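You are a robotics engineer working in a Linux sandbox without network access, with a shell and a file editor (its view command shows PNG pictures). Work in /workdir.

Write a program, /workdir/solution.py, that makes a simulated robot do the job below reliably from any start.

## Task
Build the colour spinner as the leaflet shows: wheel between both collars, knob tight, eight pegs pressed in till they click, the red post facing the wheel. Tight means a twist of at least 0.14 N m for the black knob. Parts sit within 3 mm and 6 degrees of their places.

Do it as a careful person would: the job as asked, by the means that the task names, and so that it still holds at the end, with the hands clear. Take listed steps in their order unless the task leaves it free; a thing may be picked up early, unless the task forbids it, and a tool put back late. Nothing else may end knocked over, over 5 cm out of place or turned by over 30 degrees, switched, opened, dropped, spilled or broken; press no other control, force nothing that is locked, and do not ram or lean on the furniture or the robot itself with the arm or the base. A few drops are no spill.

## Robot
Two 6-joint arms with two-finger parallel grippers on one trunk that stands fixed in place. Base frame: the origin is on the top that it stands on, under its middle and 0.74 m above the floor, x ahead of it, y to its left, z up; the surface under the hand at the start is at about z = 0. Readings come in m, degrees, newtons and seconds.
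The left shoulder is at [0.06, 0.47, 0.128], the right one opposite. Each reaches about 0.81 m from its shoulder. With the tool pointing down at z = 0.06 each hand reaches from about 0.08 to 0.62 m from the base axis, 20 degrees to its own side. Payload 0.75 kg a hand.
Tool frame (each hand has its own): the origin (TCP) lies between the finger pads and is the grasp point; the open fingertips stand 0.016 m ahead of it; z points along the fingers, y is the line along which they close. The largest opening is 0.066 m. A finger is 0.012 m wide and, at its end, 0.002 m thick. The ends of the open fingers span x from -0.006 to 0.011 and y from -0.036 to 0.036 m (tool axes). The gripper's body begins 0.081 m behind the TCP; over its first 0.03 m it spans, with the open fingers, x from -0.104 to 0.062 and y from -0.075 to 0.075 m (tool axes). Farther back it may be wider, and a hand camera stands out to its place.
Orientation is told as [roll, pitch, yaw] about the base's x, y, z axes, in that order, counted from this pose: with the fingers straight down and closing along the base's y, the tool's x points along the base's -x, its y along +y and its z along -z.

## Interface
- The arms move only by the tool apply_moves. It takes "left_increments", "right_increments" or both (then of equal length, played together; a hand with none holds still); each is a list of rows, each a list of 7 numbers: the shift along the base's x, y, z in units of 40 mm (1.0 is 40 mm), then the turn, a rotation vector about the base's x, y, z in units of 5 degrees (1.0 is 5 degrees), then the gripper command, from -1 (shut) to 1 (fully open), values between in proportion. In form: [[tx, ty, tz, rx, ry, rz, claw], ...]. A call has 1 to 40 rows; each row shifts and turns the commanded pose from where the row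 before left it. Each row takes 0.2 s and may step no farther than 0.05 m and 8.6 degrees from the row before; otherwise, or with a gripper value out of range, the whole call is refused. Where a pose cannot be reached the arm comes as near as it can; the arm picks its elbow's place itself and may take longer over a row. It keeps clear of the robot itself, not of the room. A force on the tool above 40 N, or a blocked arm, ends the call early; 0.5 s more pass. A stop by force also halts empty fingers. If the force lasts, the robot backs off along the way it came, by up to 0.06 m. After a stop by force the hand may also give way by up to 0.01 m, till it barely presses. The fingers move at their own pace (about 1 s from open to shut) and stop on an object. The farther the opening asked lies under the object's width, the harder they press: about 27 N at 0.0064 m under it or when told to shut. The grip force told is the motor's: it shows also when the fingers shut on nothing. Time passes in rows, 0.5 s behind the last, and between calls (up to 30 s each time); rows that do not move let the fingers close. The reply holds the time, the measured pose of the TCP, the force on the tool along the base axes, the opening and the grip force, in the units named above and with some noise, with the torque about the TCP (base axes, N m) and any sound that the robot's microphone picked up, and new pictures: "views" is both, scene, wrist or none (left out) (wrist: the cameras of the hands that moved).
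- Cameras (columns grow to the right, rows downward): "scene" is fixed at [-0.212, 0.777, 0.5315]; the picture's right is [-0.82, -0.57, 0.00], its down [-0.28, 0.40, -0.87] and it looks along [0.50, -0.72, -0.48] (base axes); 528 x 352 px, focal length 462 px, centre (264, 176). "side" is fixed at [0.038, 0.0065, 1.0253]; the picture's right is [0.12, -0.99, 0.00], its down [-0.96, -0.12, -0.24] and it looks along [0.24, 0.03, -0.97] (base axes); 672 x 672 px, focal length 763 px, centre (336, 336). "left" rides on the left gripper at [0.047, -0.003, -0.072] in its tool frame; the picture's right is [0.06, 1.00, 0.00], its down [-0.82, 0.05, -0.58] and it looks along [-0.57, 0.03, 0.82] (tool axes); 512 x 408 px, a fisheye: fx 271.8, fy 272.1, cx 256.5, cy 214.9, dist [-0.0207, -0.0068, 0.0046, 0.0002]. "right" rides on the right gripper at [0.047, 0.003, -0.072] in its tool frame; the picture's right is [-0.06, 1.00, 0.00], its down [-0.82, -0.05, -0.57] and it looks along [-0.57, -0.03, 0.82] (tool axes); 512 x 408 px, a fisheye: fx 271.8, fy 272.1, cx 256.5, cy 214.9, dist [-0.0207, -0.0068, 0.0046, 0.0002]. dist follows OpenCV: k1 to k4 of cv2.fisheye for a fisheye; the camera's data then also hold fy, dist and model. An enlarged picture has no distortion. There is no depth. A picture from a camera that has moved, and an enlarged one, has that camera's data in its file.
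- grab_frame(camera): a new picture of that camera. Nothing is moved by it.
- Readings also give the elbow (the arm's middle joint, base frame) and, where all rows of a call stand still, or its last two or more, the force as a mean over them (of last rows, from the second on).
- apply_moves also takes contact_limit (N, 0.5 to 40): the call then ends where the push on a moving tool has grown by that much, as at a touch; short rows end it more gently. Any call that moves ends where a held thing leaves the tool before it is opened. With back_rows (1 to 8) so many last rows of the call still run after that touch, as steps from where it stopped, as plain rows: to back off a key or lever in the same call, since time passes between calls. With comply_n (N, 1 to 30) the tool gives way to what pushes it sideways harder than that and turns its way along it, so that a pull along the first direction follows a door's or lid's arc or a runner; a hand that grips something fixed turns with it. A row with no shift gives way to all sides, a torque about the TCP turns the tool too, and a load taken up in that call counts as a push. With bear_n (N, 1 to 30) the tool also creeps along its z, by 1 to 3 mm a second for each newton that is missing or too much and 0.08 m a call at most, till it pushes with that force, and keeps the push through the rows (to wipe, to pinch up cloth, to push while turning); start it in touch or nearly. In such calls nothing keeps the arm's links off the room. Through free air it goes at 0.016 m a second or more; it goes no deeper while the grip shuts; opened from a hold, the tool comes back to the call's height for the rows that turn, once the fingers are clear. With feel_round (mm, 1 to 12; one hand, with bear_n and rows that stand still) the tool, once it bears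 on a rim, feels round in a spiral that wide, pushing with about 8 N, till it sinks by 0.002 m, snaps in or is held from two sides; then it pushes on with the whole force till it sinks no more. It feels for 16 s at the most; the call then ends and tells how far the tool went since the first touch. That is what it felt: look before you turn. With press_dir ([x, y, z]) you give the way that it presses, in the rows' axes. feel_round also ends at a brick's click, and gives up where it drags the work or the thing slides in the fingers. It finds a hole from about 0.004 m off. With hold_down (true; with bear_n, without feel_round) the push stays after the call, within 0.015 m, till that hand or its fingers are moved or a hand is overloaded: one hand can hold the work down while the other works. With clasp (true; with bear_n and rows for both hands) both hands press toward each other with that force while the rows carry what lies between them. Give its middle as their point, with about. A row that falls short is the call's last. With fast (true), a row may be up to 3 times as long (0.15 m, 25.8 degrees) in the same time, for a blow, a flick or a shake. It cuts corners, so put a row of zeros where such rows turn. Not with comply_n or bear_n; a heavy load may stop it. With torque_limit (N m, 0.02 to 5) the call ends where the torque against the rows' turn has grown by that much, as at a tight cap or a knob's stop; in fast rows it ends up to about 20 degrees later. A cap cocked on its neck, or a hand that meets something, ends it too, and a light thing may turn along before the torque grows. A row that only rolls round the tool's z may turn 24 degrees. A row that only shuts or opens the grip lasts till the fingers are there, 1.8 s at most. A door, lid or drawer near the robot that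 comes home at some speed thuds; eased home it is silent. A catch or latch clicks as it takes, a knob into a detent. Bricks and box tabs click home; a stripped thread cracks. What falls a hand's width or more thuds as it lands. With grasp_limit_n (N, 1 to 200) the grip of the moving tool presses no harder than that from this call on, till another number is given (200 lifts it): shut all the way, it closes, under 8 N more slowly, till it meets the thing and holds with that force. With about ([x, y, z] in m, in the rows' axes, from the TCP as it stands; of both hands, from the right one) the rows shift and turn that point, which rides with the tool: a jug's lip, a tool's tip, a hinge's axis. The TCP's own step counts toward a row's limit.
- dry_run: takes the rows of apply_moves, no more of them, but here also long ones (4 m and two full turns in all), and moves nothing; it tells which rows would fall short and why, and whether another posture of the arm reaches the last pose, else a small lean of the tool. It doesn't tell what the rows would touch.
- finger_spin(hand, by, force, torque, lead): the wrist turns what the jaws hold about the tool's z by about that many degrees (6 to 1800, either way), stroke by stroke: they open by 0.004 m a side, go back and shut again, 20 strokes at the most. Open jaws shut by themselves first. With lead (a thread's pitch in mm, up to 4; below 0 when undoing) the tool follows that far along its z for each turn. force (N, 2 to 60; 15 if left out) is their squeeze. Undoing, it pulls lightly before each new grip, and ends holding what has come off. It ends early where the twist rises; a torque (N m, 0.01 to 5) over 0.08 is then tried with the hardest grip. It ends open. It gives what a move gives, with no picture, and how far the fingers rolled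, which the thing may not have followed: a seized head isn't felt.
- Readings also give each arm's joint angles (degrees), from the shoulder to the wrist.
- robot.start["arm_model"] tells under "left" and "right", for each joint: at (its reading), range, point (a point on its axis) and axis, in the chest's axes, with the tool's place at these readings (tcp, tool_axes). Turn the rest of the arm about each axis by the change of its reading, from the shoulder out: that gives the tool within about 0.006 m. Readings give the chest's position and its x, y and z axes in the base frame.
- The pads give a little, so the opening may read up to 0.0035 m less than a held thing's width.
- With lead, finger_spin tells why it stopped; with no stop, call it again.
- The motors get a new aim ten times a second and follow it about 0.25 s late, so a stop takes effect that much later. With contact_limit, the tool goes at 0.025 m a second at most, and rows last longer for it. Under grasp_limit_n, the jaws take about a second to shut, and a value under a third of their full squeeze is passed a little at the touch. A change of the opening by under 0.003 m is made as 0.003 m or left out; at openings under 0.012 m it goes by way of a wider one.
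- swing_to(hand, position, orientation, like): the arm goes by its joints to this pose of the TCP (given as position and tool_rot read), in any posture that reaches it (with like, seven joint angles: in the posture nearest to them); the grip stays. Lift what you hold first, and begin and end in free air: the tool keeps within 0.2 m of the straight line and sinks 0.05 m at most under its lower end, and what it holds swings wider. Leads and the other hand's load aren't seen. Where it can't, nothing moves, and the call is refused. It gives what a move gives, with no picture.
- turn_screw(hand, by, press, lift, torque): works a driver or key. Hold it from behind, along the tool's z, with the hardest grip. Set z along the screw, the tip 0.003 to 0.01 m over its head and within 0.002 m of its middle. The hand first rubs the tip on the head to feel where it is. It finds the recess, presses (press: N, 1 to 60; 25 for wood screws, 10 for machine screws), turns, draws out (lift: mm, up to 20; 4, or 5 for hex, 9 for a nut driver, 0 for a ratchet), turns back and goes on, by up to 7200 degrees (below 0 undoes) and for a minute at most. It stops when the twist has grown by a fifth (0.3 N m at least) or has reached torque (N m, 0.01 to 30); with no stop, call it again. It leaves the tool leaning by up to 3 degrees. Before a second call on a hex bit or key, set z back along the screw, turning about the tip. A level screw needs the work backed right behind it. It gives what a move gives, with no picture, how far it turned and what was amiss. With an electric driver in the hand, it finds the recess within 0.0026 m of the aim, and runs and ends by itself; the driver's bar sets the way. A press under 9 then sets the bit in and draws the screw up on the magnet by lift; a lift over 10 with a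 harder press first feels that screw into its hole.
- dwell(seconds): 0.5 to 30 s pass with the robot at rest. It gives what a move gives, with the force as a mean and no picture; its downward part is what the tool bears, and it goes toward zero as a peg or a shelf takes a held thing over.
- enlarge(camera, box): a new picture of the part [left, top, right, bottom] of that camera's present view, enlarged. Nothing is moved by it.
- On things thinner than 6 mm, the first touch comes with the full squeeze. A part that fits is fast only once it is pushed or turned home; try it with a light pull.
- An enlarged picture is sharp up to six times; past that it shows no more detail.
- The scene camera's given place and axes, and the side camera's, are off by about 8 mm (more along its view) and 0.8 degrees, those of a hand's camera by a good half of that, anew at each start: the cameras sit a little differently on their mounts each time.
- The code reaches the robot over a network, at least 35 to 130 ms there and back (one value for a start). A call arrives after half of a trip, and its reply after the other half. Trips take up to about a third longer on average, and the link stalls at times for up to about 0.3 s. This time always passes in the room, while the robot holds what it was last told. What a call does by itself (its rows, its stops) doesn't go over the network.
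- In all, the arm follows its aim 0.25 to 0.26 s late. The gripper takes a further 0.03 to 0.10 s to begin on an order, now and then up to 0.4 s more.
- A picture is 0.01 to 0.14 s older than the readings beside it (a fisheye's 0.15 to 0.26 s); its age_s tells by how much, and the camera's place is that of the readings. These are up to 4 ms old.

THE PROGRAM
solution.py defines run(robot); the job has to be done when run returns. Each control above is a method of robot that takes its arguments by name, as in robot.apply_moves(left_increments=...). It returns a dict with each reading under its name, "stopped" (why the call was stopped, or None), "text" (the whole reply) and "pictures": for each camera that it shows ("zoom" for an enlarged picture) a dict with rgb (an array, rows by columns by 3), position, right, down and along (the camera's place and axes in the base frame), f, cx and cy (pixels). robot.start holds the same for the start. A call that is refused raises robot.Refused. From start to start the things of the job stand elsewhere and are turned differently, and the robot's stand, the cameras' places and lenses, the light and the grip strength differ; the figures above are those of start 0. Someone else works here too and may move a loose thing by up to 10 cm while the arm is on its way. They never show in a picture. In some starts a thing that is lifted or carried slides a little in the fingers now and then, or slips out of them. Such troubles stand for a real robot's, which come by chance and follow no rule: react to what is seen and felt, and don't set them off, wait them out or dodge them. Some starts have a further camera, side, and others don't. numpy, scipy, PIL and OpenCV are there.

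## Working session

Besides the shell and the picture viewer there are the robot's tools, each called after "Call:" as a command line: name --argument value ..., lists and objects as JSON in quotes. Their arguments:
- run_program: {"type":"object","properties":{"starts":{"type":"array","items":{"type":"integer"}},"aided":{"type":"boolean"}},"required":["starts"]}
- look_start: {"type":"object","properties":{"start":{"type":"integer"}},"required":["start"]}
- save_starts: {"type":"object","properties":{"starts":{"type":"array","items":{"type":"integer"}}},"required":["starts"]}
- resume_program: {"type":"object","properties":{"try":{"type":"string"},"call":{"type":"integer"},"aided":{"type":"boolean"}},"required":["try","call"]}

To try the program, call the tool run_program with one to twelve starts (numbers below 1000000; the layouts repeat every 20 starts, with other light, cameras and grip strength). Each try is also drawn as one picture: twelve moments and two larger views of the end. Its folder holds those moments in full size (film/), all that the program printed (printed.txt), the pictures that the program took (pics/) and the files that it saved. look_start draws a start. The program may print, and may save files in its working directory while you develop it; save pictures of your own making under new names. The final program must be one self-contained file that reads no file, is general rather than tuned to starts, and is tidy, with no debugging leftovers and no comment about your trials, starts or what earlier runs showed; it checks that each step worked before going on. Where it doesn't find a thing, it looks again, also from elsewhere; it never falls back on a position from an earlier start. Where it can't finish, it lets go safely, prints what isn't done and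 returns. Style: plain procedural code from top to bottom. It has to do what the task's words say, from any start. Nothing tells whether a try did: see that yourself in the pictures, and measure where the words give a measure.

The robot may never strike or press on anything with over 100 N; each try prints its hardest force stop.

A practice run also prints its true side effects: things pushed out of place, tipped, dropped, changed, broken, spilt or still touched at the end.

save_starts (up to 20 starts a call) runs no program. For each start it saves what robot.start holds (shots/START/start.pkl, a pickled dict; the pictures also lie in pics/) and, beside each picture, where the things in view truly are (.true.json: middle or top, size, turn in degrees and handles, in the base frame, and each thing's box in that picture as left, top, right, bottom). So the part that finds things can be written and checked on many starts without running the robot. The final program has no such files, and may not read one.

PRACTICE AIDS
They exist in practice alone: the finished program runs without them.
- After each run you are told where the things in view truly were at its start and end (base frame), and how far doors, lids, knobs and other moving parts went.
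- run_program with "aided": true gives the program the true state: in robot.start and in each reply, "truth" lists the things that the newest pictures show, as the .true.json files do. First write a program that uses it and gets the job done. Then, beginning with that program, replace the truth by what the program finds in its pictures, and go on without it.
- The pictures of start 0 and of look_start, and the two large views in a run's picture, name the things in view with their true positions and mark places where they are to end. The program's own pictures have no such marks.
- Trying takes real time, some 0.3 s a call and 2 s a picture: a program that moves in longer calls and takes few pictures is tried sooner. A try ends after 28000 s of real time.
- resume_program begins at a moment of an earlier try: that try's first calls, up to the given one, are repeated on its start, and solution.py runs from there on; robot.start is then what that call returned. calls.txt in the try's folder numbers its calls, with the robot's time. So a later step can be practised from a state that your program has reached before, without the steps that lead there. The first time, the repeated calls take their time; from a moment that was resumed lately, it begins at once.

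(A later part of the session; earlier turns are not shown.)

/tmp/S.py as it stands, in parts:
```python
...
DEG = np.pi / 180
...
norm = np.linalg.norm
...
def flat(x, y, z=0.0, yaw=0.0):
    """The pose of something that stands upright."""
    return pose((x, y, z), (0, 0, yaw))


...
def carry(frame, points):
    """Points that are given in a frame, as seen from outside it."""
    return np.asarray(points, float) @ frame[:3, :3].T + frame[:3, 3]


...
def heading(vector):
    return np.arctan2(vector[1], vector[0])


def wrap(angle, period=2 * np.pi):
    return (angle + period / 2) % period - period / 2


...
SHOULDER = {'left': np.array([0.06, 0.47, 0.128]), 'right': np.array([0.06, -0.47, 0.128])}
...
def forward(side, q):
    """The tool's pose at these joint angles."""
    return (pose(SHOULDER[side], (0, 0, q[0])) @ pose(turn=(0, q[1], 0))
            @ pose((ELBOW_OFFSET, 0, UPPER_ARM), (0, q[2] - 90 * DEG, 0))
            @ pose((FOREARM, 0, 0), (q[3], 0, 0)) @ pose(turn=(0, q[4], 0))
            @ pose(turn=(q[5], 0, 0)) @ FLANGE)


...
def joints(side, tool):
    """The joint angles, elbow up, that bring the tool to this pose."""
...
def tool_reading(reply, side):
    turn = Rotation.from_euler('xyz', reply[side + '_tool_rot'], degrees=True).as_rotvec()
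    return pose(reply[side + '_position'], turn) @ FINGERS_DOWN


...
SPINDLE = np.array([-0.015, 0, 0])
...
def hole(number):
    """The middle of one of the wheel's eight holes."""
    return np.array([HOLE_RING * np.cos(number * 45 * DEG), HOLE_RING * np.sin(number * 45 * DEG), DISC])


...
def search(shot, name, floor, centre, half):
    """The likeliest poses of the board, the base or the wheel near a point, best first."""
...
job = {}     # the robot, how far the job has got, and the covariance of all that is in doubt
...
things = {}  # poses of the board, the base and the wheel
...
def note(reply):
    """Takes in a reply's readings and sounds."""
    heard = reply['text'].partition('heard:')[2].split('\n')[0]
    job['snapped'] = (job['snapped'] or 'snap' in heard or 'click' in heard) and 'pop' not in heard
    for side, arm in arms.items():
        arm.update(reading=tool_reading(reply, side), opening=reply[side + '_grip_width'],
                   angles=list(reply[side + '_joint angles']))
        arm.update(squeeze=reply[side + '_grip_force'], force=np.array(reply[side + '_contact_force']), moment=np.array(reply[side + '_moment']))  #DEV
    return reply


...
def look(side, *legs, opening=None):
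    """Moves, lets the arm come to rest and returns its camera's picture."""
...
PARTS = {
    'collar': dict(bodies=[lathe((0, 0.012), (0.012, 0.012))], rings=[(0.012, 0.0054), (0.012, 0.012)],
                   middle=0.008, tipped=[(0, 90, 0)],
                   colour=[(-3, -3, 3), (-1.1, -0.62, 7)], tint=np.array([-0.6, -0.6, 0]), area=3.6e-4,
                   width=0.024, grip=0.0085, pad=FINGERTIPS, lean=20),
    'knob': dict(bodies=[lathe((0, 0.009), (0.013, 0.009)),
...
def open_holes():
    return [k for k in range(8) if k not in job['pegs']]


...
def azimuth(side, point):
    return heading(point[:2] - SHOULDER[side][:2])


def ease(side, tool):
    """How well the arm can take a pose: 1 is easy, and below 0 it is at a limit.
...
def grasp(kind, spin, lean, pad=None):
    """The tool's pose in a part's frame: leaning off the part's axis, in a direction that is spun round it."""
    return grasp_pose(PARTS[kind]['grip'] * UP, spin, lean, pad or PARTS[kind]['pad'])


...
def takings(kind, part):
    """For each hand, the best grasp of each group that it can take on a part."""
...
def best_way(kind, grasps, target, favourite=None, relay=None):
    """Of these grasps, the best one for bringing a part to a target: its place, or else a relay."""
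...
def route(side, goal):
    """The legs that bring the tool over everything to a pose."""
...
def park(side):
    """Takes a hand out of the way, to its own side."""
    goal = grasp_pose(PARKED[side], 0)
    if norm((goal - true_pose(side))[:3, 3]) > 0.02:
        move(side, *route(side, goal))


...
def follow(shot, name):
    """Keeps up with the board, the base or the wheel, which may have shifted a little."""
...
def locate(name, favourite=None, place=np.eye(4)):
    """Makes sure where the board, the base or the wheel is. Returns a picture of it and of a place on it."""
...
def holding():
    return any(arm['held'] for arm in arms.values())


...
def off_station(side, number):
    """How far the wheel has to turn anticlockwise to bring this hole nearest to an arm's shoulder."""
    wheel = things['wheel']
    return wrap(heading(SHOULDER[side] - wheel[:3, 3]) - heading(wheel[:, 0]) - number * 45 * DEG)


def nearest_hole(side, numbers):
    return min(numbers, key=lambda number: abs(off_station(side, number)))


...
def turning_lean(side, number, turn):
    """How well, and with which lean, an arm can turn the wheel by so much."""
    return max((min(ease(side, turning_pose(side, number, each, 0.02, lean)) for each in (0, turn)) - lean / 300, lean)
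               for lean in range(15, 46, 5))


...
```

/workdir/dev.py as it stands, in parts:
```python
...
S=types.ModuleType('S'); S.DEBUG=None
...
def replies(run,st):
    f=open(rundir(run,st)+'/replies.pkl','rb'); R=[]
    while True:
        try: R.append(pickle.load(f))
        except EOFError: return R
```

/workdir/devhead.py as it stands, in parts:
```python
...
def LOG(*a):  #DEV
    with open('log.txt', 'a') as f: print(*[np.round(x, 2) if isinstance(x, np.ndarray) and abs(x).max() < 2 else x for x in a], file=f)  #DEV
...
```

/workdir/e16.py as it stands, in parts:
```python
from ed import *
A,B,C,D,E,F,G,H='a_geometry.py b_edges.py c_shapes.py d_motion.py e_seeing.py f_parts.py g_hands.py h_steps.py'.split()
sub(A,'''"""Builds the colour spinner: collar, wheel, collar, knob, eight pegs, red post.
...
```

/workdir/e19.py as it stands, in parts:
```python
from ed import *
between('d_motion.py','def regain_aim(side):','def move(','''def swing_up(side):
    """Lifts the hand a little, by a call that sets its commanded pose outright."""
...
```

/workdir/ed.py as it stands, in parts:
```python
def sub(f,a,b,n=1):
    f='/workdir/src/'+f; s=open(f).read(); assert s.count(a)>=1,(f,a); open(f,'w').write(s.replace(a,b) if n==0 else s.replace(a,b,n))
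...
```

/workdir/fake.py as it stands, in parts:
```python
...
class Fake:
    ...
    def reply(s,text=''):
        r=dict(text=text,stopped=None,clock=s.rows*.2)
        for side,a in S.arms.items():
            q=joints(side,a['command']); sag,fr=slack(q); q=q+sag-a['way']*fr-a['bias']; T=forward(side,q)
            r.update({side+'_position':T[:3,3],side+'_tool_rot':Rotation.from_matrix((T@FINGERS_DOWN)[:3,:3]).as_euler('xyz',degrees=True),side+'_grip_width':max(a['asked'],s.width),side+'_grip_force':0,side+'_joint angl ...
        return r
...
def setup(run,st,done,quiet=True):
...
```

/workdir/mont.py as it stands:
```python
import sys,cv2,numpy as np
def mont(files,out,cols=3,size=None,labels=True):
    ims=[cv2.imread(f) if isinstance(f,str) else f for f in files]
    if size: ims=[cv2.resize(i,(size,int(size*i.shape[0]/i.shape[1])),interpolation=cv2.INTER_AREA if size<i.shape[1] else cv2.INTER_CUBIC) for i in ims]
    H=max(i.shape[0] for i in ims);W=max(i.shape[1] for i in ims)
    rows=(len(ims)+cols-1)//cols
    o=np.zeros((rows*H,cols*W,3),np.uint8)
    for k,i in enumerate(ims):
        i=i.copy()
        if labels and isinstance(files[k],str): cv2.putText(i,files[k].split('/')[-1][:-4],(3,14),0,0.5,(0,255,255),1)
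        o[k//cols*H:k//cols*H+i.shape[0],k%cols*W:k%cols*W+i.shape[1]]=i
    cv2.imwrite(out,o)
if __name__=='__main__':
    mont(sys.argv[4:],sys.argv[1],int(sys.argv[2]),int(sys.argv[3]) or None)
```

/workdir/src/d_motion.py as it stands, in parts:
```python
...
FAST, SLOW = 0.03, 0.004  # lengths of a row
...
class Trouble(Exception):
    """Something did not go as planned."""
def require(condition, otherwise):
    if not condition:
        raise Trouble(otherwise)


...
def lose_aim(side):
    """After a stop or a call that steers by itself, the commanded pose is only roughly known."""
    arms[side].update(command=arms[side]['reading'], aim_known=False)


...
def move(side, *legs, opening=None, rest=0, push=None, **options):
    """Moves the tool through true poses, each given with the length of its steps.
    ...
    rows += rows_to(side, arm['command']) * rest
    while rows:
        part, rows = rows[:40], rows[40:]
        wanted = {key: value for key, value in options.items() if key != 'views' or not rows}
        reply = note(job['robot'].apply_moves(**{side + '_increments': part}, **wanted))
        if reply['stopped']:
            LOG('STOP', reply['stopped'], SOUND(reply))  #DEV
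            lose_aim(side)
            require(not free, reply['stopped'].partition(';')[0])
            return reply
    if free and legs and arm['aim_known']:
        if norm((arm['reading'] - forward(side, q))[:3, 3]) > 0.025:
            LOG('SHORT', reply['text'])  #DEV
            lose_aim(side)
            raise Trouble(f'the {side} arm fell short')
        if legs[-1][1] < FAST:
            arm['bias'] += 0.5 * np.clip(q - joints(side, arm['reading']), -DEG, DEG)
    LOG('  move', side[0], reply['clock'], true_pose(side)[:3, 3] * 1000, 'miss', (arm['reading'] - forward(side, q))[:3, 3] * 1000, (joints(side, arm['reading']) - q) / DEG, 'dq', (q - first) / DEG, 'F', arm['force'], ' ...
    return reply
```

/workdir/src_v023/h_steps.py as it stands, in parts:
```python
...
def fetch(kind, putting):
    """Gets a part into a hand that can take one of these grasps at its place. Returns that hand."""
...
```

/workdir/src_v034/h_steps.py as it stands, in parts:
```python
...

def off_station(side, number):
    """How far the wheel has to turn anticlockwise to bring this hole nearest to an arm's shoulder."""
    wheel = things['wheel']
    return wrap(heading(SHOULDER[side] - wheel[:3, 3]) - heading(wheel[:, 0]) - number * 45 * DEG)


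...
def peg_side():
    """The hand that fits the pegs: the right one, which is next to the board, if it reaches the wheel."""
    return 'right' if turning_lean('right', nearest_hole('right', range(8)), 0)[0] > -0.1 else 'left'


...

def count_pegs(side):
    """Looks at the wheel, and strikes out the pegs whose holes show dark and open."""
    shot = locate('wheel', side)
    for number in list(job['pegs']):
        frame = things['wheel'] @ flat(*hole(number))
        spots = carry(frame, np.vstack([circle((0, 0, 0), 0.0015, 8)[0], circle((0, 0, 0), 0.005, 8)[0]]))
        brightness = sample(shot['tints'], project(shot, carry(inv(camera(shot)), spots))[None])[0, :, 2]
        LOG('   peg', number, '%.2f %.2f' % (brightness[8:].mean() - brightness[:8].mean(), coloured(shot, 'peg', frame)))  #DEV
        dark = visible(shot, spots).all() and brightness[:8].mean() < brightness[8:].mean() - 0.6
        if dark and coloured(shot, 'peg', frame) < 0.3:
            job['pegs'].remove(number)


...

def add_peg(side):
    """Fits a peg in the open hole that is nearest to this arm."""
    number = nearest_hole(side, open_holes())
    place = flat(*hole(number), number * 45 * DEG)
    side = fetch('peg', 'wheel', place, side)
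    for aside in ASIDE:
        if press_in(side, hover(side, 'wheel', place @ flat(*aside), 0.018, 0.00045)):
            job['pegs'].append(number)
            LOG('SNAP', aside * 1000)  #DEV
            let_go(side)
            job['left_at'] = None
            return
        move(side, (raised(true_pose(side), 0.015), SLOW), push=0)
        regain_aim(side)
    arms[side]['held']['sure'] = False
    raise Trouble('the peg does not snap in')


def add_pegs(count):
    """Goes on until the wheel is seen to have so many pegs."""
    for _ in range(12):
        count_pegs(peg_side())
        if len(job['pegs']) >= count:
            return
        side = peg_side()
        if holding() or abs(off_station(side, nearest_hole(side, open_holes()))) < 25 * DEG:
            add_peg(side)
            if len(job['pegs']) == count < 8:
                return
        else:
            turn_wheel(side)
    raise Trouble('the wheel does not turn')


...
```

```bash
cd /workdir && cat > t91.py <<'E'
from dev import *
import re,collections,os
C=collections.Counter(); n=0
for d in sorted(glob.glob('runs/0[2-4]*_start*')):
    if not os.path.exists(d+'/replies.pkl'): continue
    run,st=re.match(r'runs/(\d+)_start(\d+)',d).groups()
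    try: R=replies(run,st)
    except Exception as e: continue
    n+=1
    for r in R:
        rep=[x for x in r if isinstance(x,dict) and 'text' in x]
        if not rep: continue
        for l in rep[0]['text'].split('\n'):
            if re.match(r'(clock|left_|right_|chest|left joints|right joints)',l): continue
            C[re.sub(r'[-\d.]+','#',l)[:130]]+=1
            if 'reach' in l or 'short' in l:
                s=l.split()[0]
                print(run,st,r[0],l[:150], rep[0].get(s+'_position'), rep[0].get(s+'_joint angles'))
print(n)
for k,v in C.most_common(30): print(v,k)
E
python3 t91.py | cut -c1-300 | tail -70
```

```text
027 120 220 right hand out of reach, approached as far as the arm can: row 12 (row 12: joint 5 at its end (1 is at the shoulder); short by 0.008 m and 0.0 degrees [0.3091, -0.0462, 0.1214] [58.1, 55.5, 0.0, 24.3, 4.4, 125.2, -67.3]
040 226 318 left hand out of reach, approached as far as the arm can: row 14 (row 14: the arm would meet the robot's body; short by 0.004 m and 0.0 degrees) [0.1244, 0.2194, 0.0723] [76.3, -19.5, 0.0, 143.0, -1.4, 41.3, -0.7]
040 226 441 left hand out of reach, approached as far as the arm can: row 18 (row 18: the arm would meet the robot's body; short by 0.003 m and 0.0 degrees) [0.1235, 0.2142, 0.0796] [76.9, -20.6, 0.0, 142.8, -1.7, 40.6, 0.6]
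95
1154 stops so far: #, the hardest at # N
842 taken
596 heard: snap
108 the right tool went since the first touch: [#, #, #]
96 stopped in row # (right hand): it sank and bears again, or is held from two sides; the commanded pose is now the measured one
70 stopped in row # (left hand): the torque grew by the amount asked; the commanded pose is now the measured one
64 heard: thud
37 the left tool went since the first touch: [#, #, #]
25 stops so far: #
22 stopped in row # (left hand): it sank and bears again, or is held from two sides; the commanded pose is now the measured one
21 hardest press of base, trunk or arm so far: # N
17 heard: pop
16 stopped in row # (right hand): the held thing left the tool; the commanded pose is now the measured one
7 stopped in row # (right hand): the torque grew by the amount asked; the commanded pose is now the measured one
6 the right upper arm leant on something, up to # N
4 stopped in row # (left hand): the force on the tool passed its limit at # N (the readings are from after the stop); the commanded 
4 stopped in row # (right hand): the arm was blocked (upper arm on something outside); the commanded pose is now the measured one
2 stopped in row # (right hand): the arm was blocked; the commanded pose is now the measured one
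2 left hand out of reach, approached as far as the arm can: row # (row #: the arm would meet the robot's body; short by # m and # de
1 stopped in row # (left hand): the held thing left the tool; the commanded pose is now the measured one
1 right hand out of reach, approached as far as the arm can: row # (row #: joint # at its end (# is at the shoulder); short by # m a
1 stopped in row # (right hand): the force on the tool changed by as much as was asked; the commanded pose now lies on the row's lin
```

```bash
cd /workdir && sed -n 60,129p src/a_geometry.py | cut -c1-150
```

```text
def leaning(frame):
    return upright(frame) and frame[2, 2] < 0.99


def covariance(spreads, axes=np.eye(4)):
    """The covariance of a twist that has these spreads along and about the axes of a pose."""
    turn = np.kron(np.eye(2), axes[:3, :3])
    return turn @ np.diag(np.square(spreads)) @ turn.T


def heading(vector):
    return np.arctan2(vector[1], vector[0])


def wrap(angle, period=2 * np.pi):
    return (angle + period / 2) % period - period / 2


def unit(vectors):
    return vectors / (norm(vectors, axis=-1, keepdims=True) + 1e-12)


# ---------------------------------------------------------------- the arms' geometry

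SHOULDER = {'left': np.array([0.06, 0.47, 0.128]), 'right': np.array([0.06, -0.47, 0.128])}
UPPER_ARM, ELBOW_OFFSET, FOREARM, HAND = 0.3, 0.05955, 0.3, 0.1997
FLANGE = pose((HAND, 0, 0), (0, 90 * DEG, 0))
FINGERS_DOWN = pose(turn=(0, np.pi, 0))


def grasp_pose(point, yaw, lean=0.0, pad=(0.004, 0, 0.016)):
    """The tool's pose with its fingertips at a point, leaning so that they point along `yaw`."""
    return flat(*point, yaw) @ pose(turn=(0, -lean, 0)) @ FINGERS_DOWN @ inv(pose(pad))


def facing(tool):
    """The yaw of a tool's pose, as grasp_pose takes it."""
    return heading(tool[:, 1]) - 90 * DEG


def forward(side, q):
    """The tool's pose at these joint angles."""
    return (pose(SHOULDER[side], (0, 0, q[0])) @ pose(turn=(0, q[1], 0))
            @ pose((ELBOW_OFFSET, 0, UPPER_ARM), (0, q[2] - 90 * DEG, 0))
            @ pose((FOREARM, 0, 0), (q[3], 0, 0)) @ pose(turn=(0, q[4], 0))
            @ pose(turn=(q[5], 0, 0)) @ FLANGE)


def wrist_offset(side, tool):
    return tool[:3, 3] - HAND * tool[:3, 2] - SHOULDER[side]


def joints(side, tool):
    """The joint angles, elbow up, that bring the tool to this pose."""
    wrist = wrist_offset(side, tool)
    upper, span = np.hypot(UPPER_ARM, ELBOW_OFFSET), norm(wrist)
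    crook = np.arctan2(ELBOW_OFFSET, UPPER_ARM)
    lift = np.arccos(np.clip((upper**2 + span**2 - FOREARM**2) / (2 * upper * span), -1, 1))
    bend = np.arccos(np.clip((span**2 - upper**2 - FOREARM**2) / (2 * upper * FOREARM), -1, 1))
    q = [heading(wrist), np.arccos(wrist[2] / span) - lift - crook, bend + crook]
    rest = inv(flat(0, 0, 0, q[0]) @ pose(turn=(0, q[1] + q[2] - 90 * DEG, 0))) @ tool @ inv(FLANGE)
    return np.r_[q, np.arctan2(rest[1, 0], -rest[2, 0]), np.arccos(np.clip(rest[0, 0], -1, 1)),
                 np.arctan2(rest[0, 1], rest[0, 2])]


def tool_reading(reply, side):
    turn = Rotation.from_euler('xyz', reply[side + '_tool_rot'], degrees=True).as_rotvec()
    return pose(reply[side + '_position'], turn) @ FINGERS_DOWN
```

```bash
cd /workdir && cat > t92.py <<'E'
import glob,re
import numpy as np
rows=[]
for d in sorted(glob.glob('runs/0[2-4]*_start*')):
    try: L=open(d+'/log.txt',errors='ignore').read()
    except: continue
    m=re.findall(r'see base \S+ \d+ \[.*?\] \[.*?\] at \[(.*?)\] (\S+)',L)
    if len(m)<5: continue
    p=np.array([[float(v) for v in a.split()]+[float(b)] for a,b in m])
    a,b=np.median(p[:4],0),np.median(p[-3:],0)
    rows.append((d,a,b))
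print(len(rows))
A=np.array([r[1] for r in rows]); print('start range',A.min(0),A.max(0))
for d,a,b in rows:
    if np.linalg.norm((a-b)[:2])>12: print(d,a.round(),b.round())
E
python3 t92.py | cut -c1-200 | head -40; cat t28.py | head -60 | cut -c1-160
```

```text
93
start range [ 239.8    26.5    -0.5  -171.85] [328.45 164.9    1.25 174.  ]
runs/023_start10 [287.  37.   1. -93.] [314.  45.   0. -93.]
runs/024_start0 [267. 160.   0. -93.] [237. 186.  -0. -92.]
runs/025_start11 [277. 165.   0. 158.] [264. 195.   0. 158.]
runs/030_start160 [297. 140.   0. -93.] [293. 155.  -0. -90.]
runs/033_start218 [328. 151.   1. -93.] [315. 158.   1. -91.]
runs/034_start20 [297. 140.   0. -93.] [355. 144.  -0. -92.]
runs/040_start226 [240. 122.   0. 156.] [172. 192.  -0. 155.]
from fake import *
import time
for st in map(int,sys.argv[1:]):
    W=setup(23,st,1); t=time.time(); print('=====',st,S.things['base'][:2,3],heading(S.things['base'][:,0])/DEG)
    for step in S.STEPS[1:]:
        step[1](*step[2:]); S.job.update(done=S.job['done']+1,left_at=None); print('--',step[0],'%.0f s'%(S.job['robot'].rows*.2),S.job['robot'].n,'cpu %.1f'%(t
    S.clear_hands()
```

View /workdir/runs/040_start226/film.png

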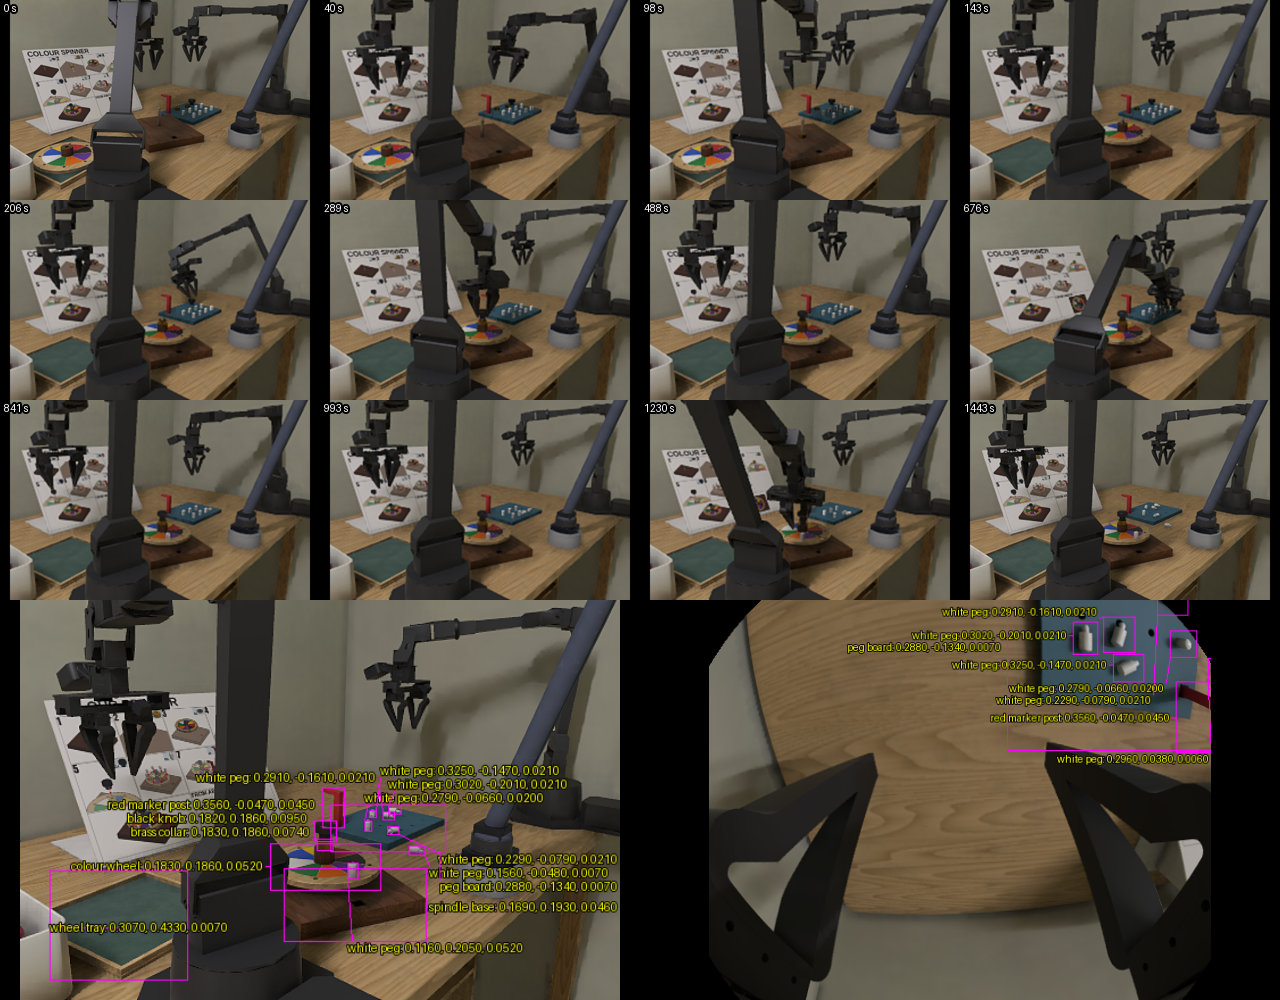

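```bash
cd /workdir && cat fake.py | cut -c1-170 | head -70; cat > t93.py <<'E'
from fake import *
W=setup(23,1,1)
S.LOG=lambda *a:0
S.job['pegs']=[]
print('      '+' '.join('%5d'%x for x in range(150,430,30)))
for y in range(280,-90,-30):
    row=[]
    for x in range(150,430,30):
        S.things['wheel']=S.flat(x/1000,y/1000,0.036)
        n=S.nearest_hole('right',range(8)); S.things['wheel']=S.things['wheel']@S.flat(0,0,0,S.off_station('right',n))
        a=S.turning_lean('right',n,45*DEG)
        row.append('%5.1f'%a[0])
    print('%5d '%y+' '.join(row))
E
python3 t93.py | tail -20
```

```text
# kinematic stand-in for the robot, to catch plain programming errors
from dev import *
class Fake:
    class Refused(Exception): pass
    def __init__(s): s.n=0; s.start={}; s.rows=0
    def reply(s,text=''):
        r=dict(text=text,stopped=None,clock=s.rows*.2)
        for side,a in S.arms.items():
            q=joints(side,a['command']); sag,fr=slack(q); q=q+sag-a['way']*fr-a['bias']; T=forward(side,q)
            r.update({side+'_position':T[:3,3],side+'_tool_rot':Rotation.from_matrix((T@FINGERS_DOWN)[:3,:3]).as_euler('xyz',degrees=True),side+'_grip_width':max(a['asked
        return r
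    def apply_moves(s,**k):
        rows=np.array(k.get('left_increments') or k.get('right_increments')); assert len(rows)<=40 and norm(rows[:,:3],axis=1).max()<=1.25 and norm(rows[:,3:6],axis=1).ma
        r=s.reply(s.text)
        if 'torque_limit' in k: r['stopped']='torque'
        return r
    def swing_to(s,**k): return s.reply()
    width=0.0115; text='heard: snap'
def setup(run,st,done,quiet=True):
    sh=replay(run,st,1); lens={key: sh[key] for key in ('f', 'fy', 'cx', 'cy', 'dist', 'free')}
    for f in sorted(glob.glob(rundir(run,st)+'/state*.pkl')):
        j,a,t,n=pickle.load(open(f,'rb'))
        if j['done']==done: break
    S.job.update(j,robot=Fake(),bare=set(),left_at=None,upset=False,snapped=False,loose={k:[] for k in ('collar','knob','peg','post')}); S.arms.update(a); S.things.update
    for a in S.arms.values(): a['lens']=lens
    S.SOUND=lambda r:''; S.TRUTH=lambda *a:0; S.CHECK=print
    S.LOG=lambda *a: None if quiet and a[0].startswith(('  move','  PRESS','  LAND','   hover','   pick')) else print(*a)
    S.look=lambda side,*legs,opening=None: (S.move(side,*legs,opening=opening,rest=3),{'side':side})[1]
    S.follow=lambda *a:True; S.see_held=lambda *a:None; S.refit=lambda shot,kind,part,d:part; S.count_sectors=lambda *a:0; S.unhidden=lambda s,n:s
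    S.visible=lambda s,p:np.ones(1,bool); S.grips=lambda *a:True; S.count_pegs=lambda side:S.locate('wheel',side)
    B=S.things['board']
    W={'peg':[B@flat(*p) for p in PEG_PLACES],'collar':[B@flat(x,0.05,BOARD_TOP) for x in (-0.03,0.024)],'knob':[B@flat(0.082,0.05,BOARD_TOP)],'post':[B@flat(*POST_PLACE,
    for k in W: W[k]=[flat(*f[:3,3],heading(f[:,0])) for f in W[k]]
    S.spot=lambda shot,kind,c,half=0.17,thorough=False: [f for f in W[kind] if abs(S.middle(kind,f)-c)[:2].max()<half]
    if not hasattr(S,'pick0'): S.pick0,S.let0=S.pick,S.let_go
    def pick(kind,way):
        if kind in W: W[kind][:]=[f for f in W[kind] if f is not way['part']]
        S.pick0(kind,way)
    def let_go(side,*a):
        h=S.arms[side]['held']
        if h and h['way'].get('relay'): f=S.held_pose(side); W[h['kind']].append(flat(*f[:3,3],heading(f[:,0])) if upright(f) else f)
        S.let0(side,*a)
    S.pick,S.let_go=pick,let_go
    flip=[0]
    def standing(kind,anchor,place,fav=None,leeway=0):
        S.locate(anchor,fav,place); flip[0]^=1; return None if flip[0] else np.eye(4)
    S.standing=standing
    return W
fingers right [ 4.95  2.61 -5.1 ] 1.0
        150   180   210   240   270   300   330   360   390   420
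  280  -2.5  -1.8  -1.1  -0.4   0.0  -0.3  -0.7  -1.1  -1.6  -2.1
  250  -2.4  -1.7  -0.9  -0.2   0.5   0.7   0.4  -0.0  -0.5  -1.0
  220  -2.3  -1.5  -0.7   0.0   0.8   0.9   0.9   0.6   0.6   0.0
  190  -2.2  -1.4  -0.5   0.3   0.9   0.9   0.9   0.8   0.9   0.6
  160  -2.1  -1.2  -0.3   0.5   0.9   0.9   0.9   0.9   0.9   0.9
  130  -2.0  -1.0  -0.1   0.8   0.9   0.9   0.9   0.9   0.9   0.9
  100  -1.8  -0.8   0.1   0.9   0.9   0.9   0.9   0.9   0.9   0.9
   70  -1.7  -0.6   0.4   0.9   0.9   0.9   0.9   0.9   0.9   0.9
   40  -1.5  -0.4   0.7   0.9   0.9   0.9   0.9   0.9   0.9   0.9
   10  -1.3  -0.1   0.9   0.9   0.9   0.9   0.9   0.9   0.9   0.9
  -20  -1.0   0.2   0.9   0.9   0.9   0.9   0.9   0.9   0.9   0.9
  -50  -0.8   0.5   0.9   0.9   0.9   0.9   0.9   0.9   0.9   0.9
  -80  -0.5   0.9   0.9   0.9   0.9   0.9   0.9   0.9   0.9   0.9
```

```bash
cd /workdir && cat > t93.py <<'E'
from fake import *
W=setup(23,1,1)
S.LOG=lambda *a:0
S.job['pegs']=[]
def tp(side,number,turn,height,lean,swing):
    point = carry(S.things['wheel'] @ flat(0, 0, height, turn), hole(number))
    return flat(*point) @ grasp('peg', azimuth(side, point)+swing*DEG, lean * DEG)
peg=W['peg'][3]; G=S.takings('peg',peg)
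print('      '+' '.join('%16d'%x for x in range(130,430,40)))
for y in range(280,-90,-40):
    row=[]
    for x in range(130,430,40):
        S.things['wheel']=S.flat(x/1000,y/1000,0.036); S.things['base']=S.flat(x/1000,y/1000,0)@S.flat(*-SPINDLE[:2])
        n=S.nearest_hole('right',range(8)); S.things['wheel']=S.things['wheel']@S.flat(0,0,0,S.off_station('right',n))
        a=max((min(ease('right',tp('right',n,e,0.02,l,s)) for e in (0,45*DEG))-l/300-s/300,l,s) for l in range(15,46,5) for s in (0,15,30,45))
        w=S.best_way('peg',[g for g in G if g['side']=='right'],S.things['wheel']@flat(*hole(n)))
        row.append('%4.1f %2d %2d|%4.1f '%(*a,w['merit']))
    print('%5d '%y+' '.join(row))
E
python3 t93.py | tail -20
```

```text
fingers right [ 4.95  2.61 -5.1 ] 1.0
                   130              170              210              250              290              330              370              410
  280 -0.9 45 30|-0.5  -0.4 45 30| 0.4   0.0 45 15| 0.2  -0.2 45 15| 0.6  -0.2 45  0| 0.5  -0.7 45  0| 0.0  -1.3 45  0|-0.5  -1.9 45  0|-9.0 
  240  0.1 45 45| 0.6   0.4 45 30| 0.7   0.6 45 30| 0.7   0.7 40 15| 0.7   0.7 45 15| 0.7   0.7 45  0| 0.7   0.2 45  0| 0.7  -0.5 45  0| 0.3 
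  200  0.5 45 45| 0.7   0.6 35 45| 0.8   0.7 30 30| 0.8   0.8 30 15| 0.8   0.9 35  0| 0.8   0.9 35  0| 0.8   0.9 40  0| 0.7   0.7 45  0| 0.7 
  160  0.5 40 45| 0.7   0.6 30 45| 0.8   0.7 20 30| 0.9   0.8 20 15| 1.0   0.9 25  0| 0.9   0.9 25  0| 0.8   0.9 30  0| 0.8   0.9 35  0| 0.8 
  120  0.5 35 45| 0.8   0.6 30 30| 0.8   0.8 30 15| 0.9   0.9 15  0| 1.0   0.9 15  0| 1.0   0.9 15  0| 1.0   0.9 20  0| 0.9   0.9 25  0| 0.8 
   80  0.6 30 45| 0.8   0.7 25 30| 0.8   0.8 20 15| 0.9   0.9 15  0| 1.0   0.9 15  0| 1.0   0.9 15  0| 0.9   0.9 15  0| 0.9   0.9 20  0| 1.0 
   40  0.6 35 30| 0.8   0.7 25 30| 0.8   0.9 15 15| 1.0   0.9 15  0| 1.0   0.9 15  0| 0.9   0.9 15  0| 0.6   0.9 15  0| 0.6   0.9 15  0|-0.1 
    0  0.6 30 30| 0.8   0.7 20 30| 0.9   0.9 15  0| 1.0   0.9 15  0| 1.0   0.9 15  0| 1.0   0.9 15  0| 0.5   0.9 15  0|-0.3   0.9 15  0| 0.0 
  -40  0.7 25 30| 0.9   0.8 20 15| 0.9   0.9 15  0| 1.0   0.9 15  0| 1.0   0.9 15  0| 1.0   0.9 15  0| 1.0   0.9 15  0| 1.0   0.9 15  0| 0.8 
  -80  0.7 20 30| 0.9   0.9 15 15| 1.0   0.9 15  0| 1.0   0.9 15  0| 1.0   0.9 15  0| 1.0   0.9 15  0| 1.0   0.9 15  0| 1.0   0.9 15  0| 1.0 
```

```bash
cd /workdir && cp -r src src_v040 && cat ed.py | head -20 && cat > e20.py <<'E'
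from ed import *
sub('d_motion.py','''            require(not free, reply['stopped'].partition(';')[0])
            return reply
    if free and legs and arm['aim_known']:
        if norm((arm['reading'] - forward(side, q))[:3, 3]) > 0.025:
            LOG('SHORT', reply['text'])  #DEV
            lose_aim(side)
            raise Trouble(f'the {side} arm fell short')
        if legs[-1][1] < FAST:
            arm['bias'] += 0.5 * np.clip(q - joints(side, arm['reading']), -DEG, DEG)
''','''            require(not free, reply['stopped'].partition(';')[0])
            return reply
        astray = free and arm['aim_known'] and not rows and norm((arm['reading'] - forward(side, q))[:3, 3]) > 0.025
        if astray or 'out of reach' in reply['text']:
            LOG('SHORT', reply['text'])  #DEV
            lose_aim(side)
            raise Trouble(f'the {side} arm fell short')
    if free and legs and arm['aim_known'] and legs[-1][1] < FAST:
        arm['bias'] += 0.5 * np.clip(q - joints(side, arm['reading']), -DEG, DEG)
''')
s=open('src/h_steps.py').read()
a=s.index('def off_station'); b=s.index('def count_pegs')
s=s[:a]+'''def off_station(number):
    """How far the wheel has to turn anticlockwise to bring this hole nearest to the right shoulder."""
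    wheel = things['wheel']
    return wrap(heading(SHOULDER['right'] - wheel[:3, 3]) - heading(wheel[:, 0]) - number * 45 * DEG)


def nearest_hole(numbers):
    return min(numbers, key=lambda number: abs(off_station(number)))


def turn_wheel():
    """Turns the wheel on by one hole, with the nearest fitted peg between the right hand's open fingers."""
    number = nearest_hole(job['pegs'])
    turn = off_station(number - 1)

    def at(share, height, lean, swing):
        point = carry(things['wheel'] @ flat(0, 0, height, share * turn), hole(number))
        return flat(*point) @ grasp('peg', azimuth('right', point) + swing * DEG, lean * DEG)

    slant = max(((lean, swing) for lean in range(15, 46, 5) for swing in range(0, 46, 15)),
                key=lambda slant: min(ease('right', at(share, 0.02, *slant)) for share in (0, 1)) - sum(slant) / 300)
    LOG('TURN', turn / DEG, slant)  #DEV
    park('left')
    shot = look('right', *route('right', at(0, 0.04, *slant)), (at(0, 0.03, *slant), SLOW),
                opening=PARTS['peg']['width'] + 0.008)
    require(follow(shot, 'wheel'), 'the wheel is not where it was')
    move('right', *[(at(share, 0.004, *slant), 0.006) for share in np.linspace(0, 1.07, 7)], push=0, rest=2)
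    move('right', (at(1, 0.04, *slant), 0.008), push=0)
    things['wheel'] = things['wheel'] @ flat(0, 0, 0, turn)


'''+s[b:]
open('src/h_steps.py','w').write(s)
sub('h_steps.py','''def count_pegs(side):''','''def count_pegs():''')
sub('h_steps.py','''    shot = locate('wheel', side)
    for number in list''','''    shot = locate('wheel', 'right')
    for number in list''')
sub('h_steps.py','''def add_peg(side):
    """Fits a peg in the open hole that is nearest to this arm."""
    number = nearest_hole(side, open_holes())
    place = flat(*hole(number), number * 45 * DEG)
    side = fetch('peg', 'wheel', place, side)''','''def add_peg(number):
    """Fits a peg in this hole of the wheel."""
    place = flat(*hole(number), number * 45 * DEG)
    side = fetch('peg', 'wheel', place, 'right')''')
sub('h_steps.py','''        count_pegs(peg_side())
        if len(job['pegs']) >= count:
            return
        side = peg_side()
        if holding() or abs(off_station(side, nearest_hole(side, open_holes()))) < 25 * DEG:
            add_peg(side)
            if len(job['pegs']) == count < 8:
                return
        else:
            turn_wheel(side)''','''        count_pegs()
        if len(job['pegs']) >= count:
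            return
        number = nearest_hole(open_holes())
        if holding() or abs(off_station(number)) < 25 * DEG:
            add_peg(number)
            if len(job['pegs']) == count < 8:
                return
        else:
            turn_wheel()''')
E
python3 e20.py && sed -i "s/S.count_pegs=lambda side:S.locate('wheel',side)/S.count_pegs=lambda:S.locate('wheel','right')/" fake.py && python3 t28.py 1 2>&1 | tail -22 | cut -c1-150; grep -n "CHECK" runs/040_start226/log.txt | head; cat build.sh; cat xq.py
```

```text
def sub(f,a,b,n=1):
    f='/workdir/src/'+f; s=open(f).read(); assert s.count(a)>=1,(f,a); open(f,'w').write(s.replace(a,b) if n==0 else s.replace(a,b,n))
def between(f,a,b,new):
    f='/workdir/src/'+f; s=open(f).read(); i=s.index(a); j=s.index(b,i); open(f,'w').write(s[:i]+new+s[j:])
SNAP [0. 0.]
-- peg 5 406 s 159 cpu 4.7
TURN 45.0 (15, 15)
PICK peg right lean 15 spin 150 yaw 61 merit 0.97  [0. 0. 1.]
   putting 0.97
SNAP [0. 0.]
-- peg 6 447 s 176 cpu 5.2
TURN 45.0 (15, 15)
PICK peg right lean 15 spin 165 yaw 76 merit 0.97  [0. 0. 1.]
   putting 0.97
SNAP [0. 0.]
-- peg 7 487 s 193 cpu 5.8
TURN 45.0 (15, 15)
PICK peg right lean 20 spin 150 yaw 61 merit 0.96  [0. 0. 1.]
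   putting 0.96
SNAP [0. 0.]
-- peg 8 529 s 211 cpu 6.4
PICK post left lean 30 spin 0 yaw 1 merit 0.74  [0. 0. 1.]
   putting 0.74
  POST 8 [ 3.51  7.39 -9.91] [0 0 0]
  POST 14 [  6.22  12.98 -17.08] [0 0 0]
-- the red post 574 s 227 cpu 6.6
1:CHECK 0 call 0
34:CHECK 1 call 12
107:CHECK 2 call 31
153:CHECK 3 call 50
206:CHECK 4 call 64
347:CHECK 5 call 158
787:CHECK 6 call 315
#!/bin/bash
# build.sh extra.py [state.pkl]: development build with logging
cd /workdir; cat src/a_*.py devhead.py src/[b-z]_*.py $1 > solution.py
if [ -n "$2" ]; then echo "STATE = '$(base64 -w0 $2)'" >> solution.py; else echo "STATE = None" >> solution.py; fi
python3 -m py_compile solution.py
def TRUTH(side, name): pass
```

```bash
cd /workdir && cat t76.py | cut -c1-200; cat pegstat.py | cut -c1-200 | head -30; sed -n 1,160p src/b_edges.py | grep -n "def fit_outline" ; awk '/^def fit_outline/,/^def zzz/' src/b_edges.py | head -60 | cut -c1-150
```

```text
from dev import *
import re
S.DEBUG=None; S.LOG=lambda *a:0
run,st,a,b=sys.argv[1:5]
R=replies(run,st)
shots=[r for r in R if r[2].get('views')=='wrist']
for n in range(int(a),int(b)):
    sh=replay(run,st,n); side=sh['side']
    T=shots[n-1][4]['truth']
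    if not S.arms[side]['held']: 
        print(n,side,[np.array(t['centre'])*1000 for t in T if t['name']=='white peg' and t['centre'][2]>0.03]); continue
    hp=S.held_pose(side)
    W=[t for t in T if t['name']=='colour wheel']; P=[t for t in T if t['name']=='white peg' and t['centre'][2]>0.03]
    if not P: continue
    p=np.array(P[0]['centre']); 
    s='%d %s believed peg-wheel %s'%(n,side,((carry(hp,(0,0,0.006))-carry(S.things['wheel'],(0,0,0.016)))*1000).round(1))
    if W:
        d=p-np.array(W[0]['centre']); s+=' true %s r %.1f ang %.1f wheel yaw %s tilt %s'%((d*1000).round(1),norm(d[:2])*1000,heading(d)/DEG,W[0]['yaw'],P[0]['tilt'])
    print(s)
import re,glob,sys,numpy as np
np.set_printoptions(precision=1,suppress=True,linewidth=200)
A=lambda s: np.array(s.split(),float)
run=sys.argv[1]; verbose=len(sys.argv)>2; rows=[]
for d in sorted(glob.glob(f'/workdir/runs/{run}_start*'),key=lambda d:int(d.split('start')[1])):
    st=d.split('start')[1]; t=open(d+'/log.txt').read(); s=''
    parts=t.split('  LAND ')
    for before,p in zip(parts,parts[1:]):
        m=re.match(r'(\S+) (\S+) \[(.*?)\]',p); pr=re.findall(r'PRESS (\d+) \[(.*?)\] \[(.*?)\] (\w+)',p)
        if not pr: continue
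        hv=A(re.findall(r'hover miss \[(.*?)\]',before)[-1]); sw=re.search(r'SWEPT \[(.*?)\]',p); res=re.search(r'RESIDUAL \[(.*?)\]',p)
        ok=pr[-1][3]=='True'; rows.append((st,float(m[1]),float(m[2]),hv,A(m[3]),A(sw[1]) if sw else None,int(pr[-1][0]),A(pr[-1][1]),ok,A(res[1]) if res else None))
        s+=('B' if sw else 'a')+('+' if ok else '-')+' '
        if verbose and st in sys.argv[2:]: print('  ',*rows[-1])
    R=[r[9] for r in rows if r[0]==st and r[9] is not None]
    print(st,s,'residual',np.median(R,0) if R else '')
for sw in (0,5):
    r=[x for x in rows if (x[2]>0)==(sw>0)]; print('sweep',sw,sum(x[8] for x in r),len(r))
74:def fit_outline(shot, outline, seen, doubt, reaches, tint=None, start=None):
def fit_outline(shot, outline, seen, doubt, reaches, tint=None, start=None):
    """Moves a thing's outline onto the picture's edges.

    `seen` is the thing's expected pose in the camera's frame and `doubt` the covariance of that
    pose, as a twist in the thing's own frame. Returns the twist that fits, its covariance, the
    share of the outline in view that lies on an edge, and how many points do.
    """
    shift = np.zeros(6) if start is None else np.array(start, float)
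    prior = inv(doubt)
    for reach in reaches:
        frame = seen @ twist(shift)
        points, tangents = outline(inv(frame)[:3, 3])
        pixels = project(shot, carry(frame, points))
        normals = unit(project(shot, carry(frame, points + 1e-4 * tangents)) - pixels)[:, ::-1] * [-1, 1]
        offsets, strength = find_edges(shot, pixels, normals, reach, tint)
        shown = in_view(shot, pixels) & in_view(shot, pixels + offsets[:, None] * normals)
        trust = shown * np.clip((strength - 4) / 12, 0, 1)
        slopes = np.stack([((project(shot, carry(seen @ twist(shift + step), points)) - pixels)
                            * normals).sum(1) / 1e-5 for step in 1e-5 * np.eye(6)], axis=1)
        change = np.zeros(6)
        for width in np.array([4, 2, 1.4, 1, 1]) * max(0.35, reach / 6):
            weights = trust / (1 + ((offsets - slopes @ change) / width)**2) / (3 * width)**2
            information = prior + slopes.T @ (weights[:, None] * slopes)
            change = np.linalg.solve(information, slopes.T @ (weights * offsets) - prior @ shift)
        shift += change
    hits = (trust > 0.25) & (abs(offsets - slopes @ change) < 0.9)
    DEBUG and DEBUG(shot, seen @ twist(shift), points, shown, hits)  #DEV
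    return shift, inv(information), hits.sum() / max(shown.sum(), 1), hits.sum()


# An outline is a pair of arrays: points, and the directions in which it runs through them.

def line(start, end, count):
    start, end = np.array(start, float), np.array(end, float)
    shares = (np.arange(count) + 0.5) / count
    return start + shares[:, None] * (end - start), np.tile(unit(end - start), (count, 1))


def circle(centre, radius, count, first=0.0, last=2 * np.pi):
    angles = first + (last - first) * (np.arange(count) + 0.5) / count
    cos, sin, zero = np.cos(angles), np.sin(angles), np.zeros(count)
    return centre + radius * np.c_[cos, sin, zero], np.c_[-sin, cos, zero]


def rectangle(centre, length, width, count):
    corners = centre + np.array([[1, 1, 0], [-1, 1, 0], [-1, -1, 0], [1, -1, 0]]) * [length, width, 0] / 2
    return joined([line(corners[k - 1], corners[k], count) for k in range(4)])


def joined(outlines):
    return tuple(np.vstack(column) for column in zip(*outlines))


def lathe(*profile, sides=36):
    """Points on a round body, from pairs of height and radius."""
    return np.vstack([circle((0, 0, height), radius, sides)[0] for height, radius in profile])


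def block(length, width, bottom, top):
    return np.array([[x * length / 2, y * width / 2, z] for x in (-1, 1) for y in (-1, 1) for z in (bottom, top)])
```

```bash
cd /workdir && cat > t94.py <<'E'
import re,glob,numpy as np
np.set_printoptions(precision=1,suppress=True,linewidth=200)
A=lambda s: np.array(s.split(),float)
rows=[]
for d in sorted(glob.glob('runs/03[04]_start*')+glob.glob('runs/040_start*')):
    try: t=open(d+'/log.txt').read()
    except: continue
    for p in t.split('PICK peg ')[1:]:
        p=p.split('PICK')[0]
        if '  LAND' not in p or not p.startswith('right'): continue
        lean=float(re.match(r'right lean (\S+) spin (\S+)',p)[1]); spin=float(re.match(r'right lean (\S+) spin (\S+)',p)[2])
        first=p.split('  LAND')[0]
        H=re.findall(r'held peg (\S+) \[(.*?)\] \[(.*?)\] in tool \[(.*?)\]',first)
        sh=np.array([A(h[1]) for h in H]); c,s=np.cos(np.radians(spin)),np.sin(np.radians(spin))
        sh=np.c_[sh[:,0]*c+sh[:,1]*s,-sh[:,0]*s+sh[:,1]*c,sh[:,2]]
        tool=np.array([A(h[3]) for h in H])
        n=p.count('  LAND'); ok='SNAP' in p
        m=re.search(r'SNAP \[(.*?)\]',p)
        rows.append((d,lean,len(H),sh[0],sh[1:].sum(0),tool[-1],n,ok,A(m[1]) if m else None,min(float(h[0]) for h in H)))
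print(len(rows))
for d in sorted({r[0] for r in rows}):
    R=[r for r in rows if r[0]==d]
    print(d[5:],'lean',[int(r[1]) for r in R][:3],'first',np.median([r[3] for r in R],0),'later',np.median([r[4] for r in R],0),'tool',np.median([r[5] for r in R],0),'tries',''.join(str(r[6])+('' if r[7] else 'x') for r in R))
N=np.array([r[6] for r in rows]); print(np.bincount(N))
for name,k in (('first',3),('later',4)):
    X=np.array([r[k] for r in rows]); print(name,X[N==1].mean(0),X[N==1].std(0),X[N>1].mean(0),X[N>1].std(0))
E
python3 t94.py | cut -c1-200
```

```text
219
030_start160 lean [25, 25, 20] first [ 0.3  0.  -0.1] later [-0.  -0.1 -0.1] tool [ 7.  -0.1 19.3] tries 25111111
030_start161 lean [10, 15, 15] first [-0.  -0.   0.2] later [ 0.2 -0.  -0.3] tool [ 4.6 -0.1 20.2] tries 21211131
030_start162 lean [20, 20, 20] first [ 0.3  0.  -0.3] later [-0.2 -0.   0.2] tool [ 6.  -0.1 19.6] tries 31211111
030_start163 lean [20, 15, 15] first [ 0.1 -0.  -0.1] later [-0.2 -0.  -0.1] tool [ 5.4  0.  19.9] tries 22122211
030_start164 lean [15, 15, 15] first [ 0.2 -0.1  0. ] later [-0.1  0.   0. ] tool [ 4.8 -0.1 19.5] tries 21411111
030_start165 lean [10, 10, 15] first [ 0.  -0.1  0.1] later [-0.3 -0.   0.1] tool [ 6.2 -0.2 19.6] tries 12211222
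030_start166 lean [15, 15, 15] first [ 0.2 -0.1  0.1] later [-0.1  0.1 -0.3] tool [ 5.7 -0.1 20.5] tries 31111111
030_start167 lean [15, 15, 15] first [-0.1 -0.   0.1] later [ 0.2 -0.  -0.2] tool [ 4.9 -0.1 20.1] tries 11112111
030_start168 lean [15, 15, 15] first [-0.  -0.   0.1] later [-0.1 -0.  -0.1] tool [ 5.8 -0.1 19.4] tries 11111112
030_start169 lean [15, 15, 15] first [ 0.  -0.  -0.1] later [-0.1 -0.1 -0.1] tool [ 5.6 -0.1 19.9] tries 21212121
030_start170 lean [20, 0, 0] first [ 0.1 -0.1 -0.1] later [-0.2 -0.1  0.2] tool [ 4.5 -0.1 20. ] tries 31111x1111
030_start171 lean [15, 15, 15] first [ 0.1 -0.   0.2] later [-0.1 -0.1 -0.1] tool [ 5.1 -0.1 19.4] tries 11321111
034_start20 lean [25, 25, 25] first [ 0.7  0.  -0.9] later [-1.  -0.1  0.9] tool [ 7.4 -0.1 19.3] tries 23123312
034_start21 lean [10, 10, 15] first [-0.2 -0.   0.1] later [ 0.1  0.  -0.2] tool [ 4.7  0.  20.2] tries 22121113
034_start218 lean [25, 25, 20] first [ 0.1  0.  -0.1] later [-0.6 -0.1  0.1] tool [ 8.  -0.1 19.4] tries 12221215
034_start28 lean [15, 15, 15] first [-0. -0.  0.] later [-0.1 -0.1  0.1] tool [ 5.5 -0.1 20. ] tries 11411111
034_start38 lean [25, 25, 25] first [-0.  -0.1  0.1] later [-0.4 -0.   0. ] tool [ 7.2 -0.1 18.9] tries 11151222
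034_start40 lean [20, 20, 20] first [ 0.3 -0.  -0.1] later [-0.2 -0.1  0.1] tool [ 7.5 -0.1 19.9] tries 16711111
040_start225 lean [10, 10, 15] first [-0.  -0.1  0.1] later [-0.2 -0.  -0.2] tool [ 5.5 -0.1 20. ] tries 11111111
040_start314 lean [15, 0, 5] first [ 0.  -0.  -0.1] later [-0.2 -0.   0. ] tool [ 4.7 -0.1 20. ] tries 32611112
040_start315 lean [15, 15, 15] first [ 0.1 -0.1  0.1] later [-0.1 -0.1  0. ] tool [ 6.3 -0.2 19.6] tries 11141111
040_start332 lean [20, 20, 20] first [-0.1 -0.   0.1] later [-0.6  0.   0.4] tool [ 7.1  0.  18.9] tries 31221121
040_start337 lean [10, 15, 15] first [ 0.1 -0.1  0.1] later [-0.2 -0.1  0. ] tool [ 5.6 -0.2 19.6] tries 21312212
040_start344 lean [10, 15, 15] first [0.  0.  0.1] later [ 0.  -0.1  0. ] tool [ 5.3 -0.1 19.9] tries 12111111
040_start345 lean [10, 10, 10] first [-0.1 -0.1  0.1] later [-0.1 -0.1 -0. ] tool [ 5.3 -0.1 19.8] tries 11111122
040_start347 lean [15, 15, 15] first [-0.1 -0.   0.1] later [ 0.2 -0.  -0.1] tool [ 6.3  0.  19.6] tries 112226x111
040_start350 lean [20, 20, 0] first [0.  0.  0.1] later [-0.2 -0.   0.1] tool [ 4.8 -0.1 20.2] tries 7x11311111
[  0 145  50  13   3   3   3   2]
first [ 0.1 -0.  -0. ] [0.2 0.1 0.3] [ 0.2 -0.  -0.2] [0.4 0.1 0.5]
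later [-0.2 -0.1 -0. ] [0.3 0.1 0.4] [-0.3 -0.   0.1] [0.5 0.1 0.5]
```

```bash
cd /workdir && ./build.sh xq.py runs/040_start226/state158.pkl && python3 lint.py | head
```

```text
unused time
unused local base_outline {'eye'}
unused local wheel_outline {'eye'}
unused local TRUTH {'name', 'side'}
shadows DEBUG {'visible'}
no docstring: ['untwist', 'raised', 'upright', 'upside_down', 'leaning', 'heading', 'wrap', 'unit', 'wrist_offset', 'tool_reading', 'LOG', 'SOUND', 'DEBUG', 'FLUSH', 'KEEP', 'CHECK', 'RESTORE', 'TRUTH', 'sample', 'line', 'circle', 'rectangle', 'joined', 'block', 'finger_outline', 'board_outline', 'board_details', 'base_outline', 'base_details', 'wheel_outline', 'wheel_details', 'require', 'begin', 'middle', 'top_of', 'open_holes', 'other', 'azimuth', 'holding', 'held_pose', 'seated', 'nearest_hole', 'run', 'TRUTH']
136 142 with open('log.txt', 'a') as f: print(*[np.round(x, 2) if is
138 151 return ' | '.join(l for l in reply['text'].split('\n') if no
144 205 pickle.dump({k: v for k, v in shot.items() if k not in ('pla
151 125 def __init__(self, robot, n=0): self.robot, self.n, self.sta
```

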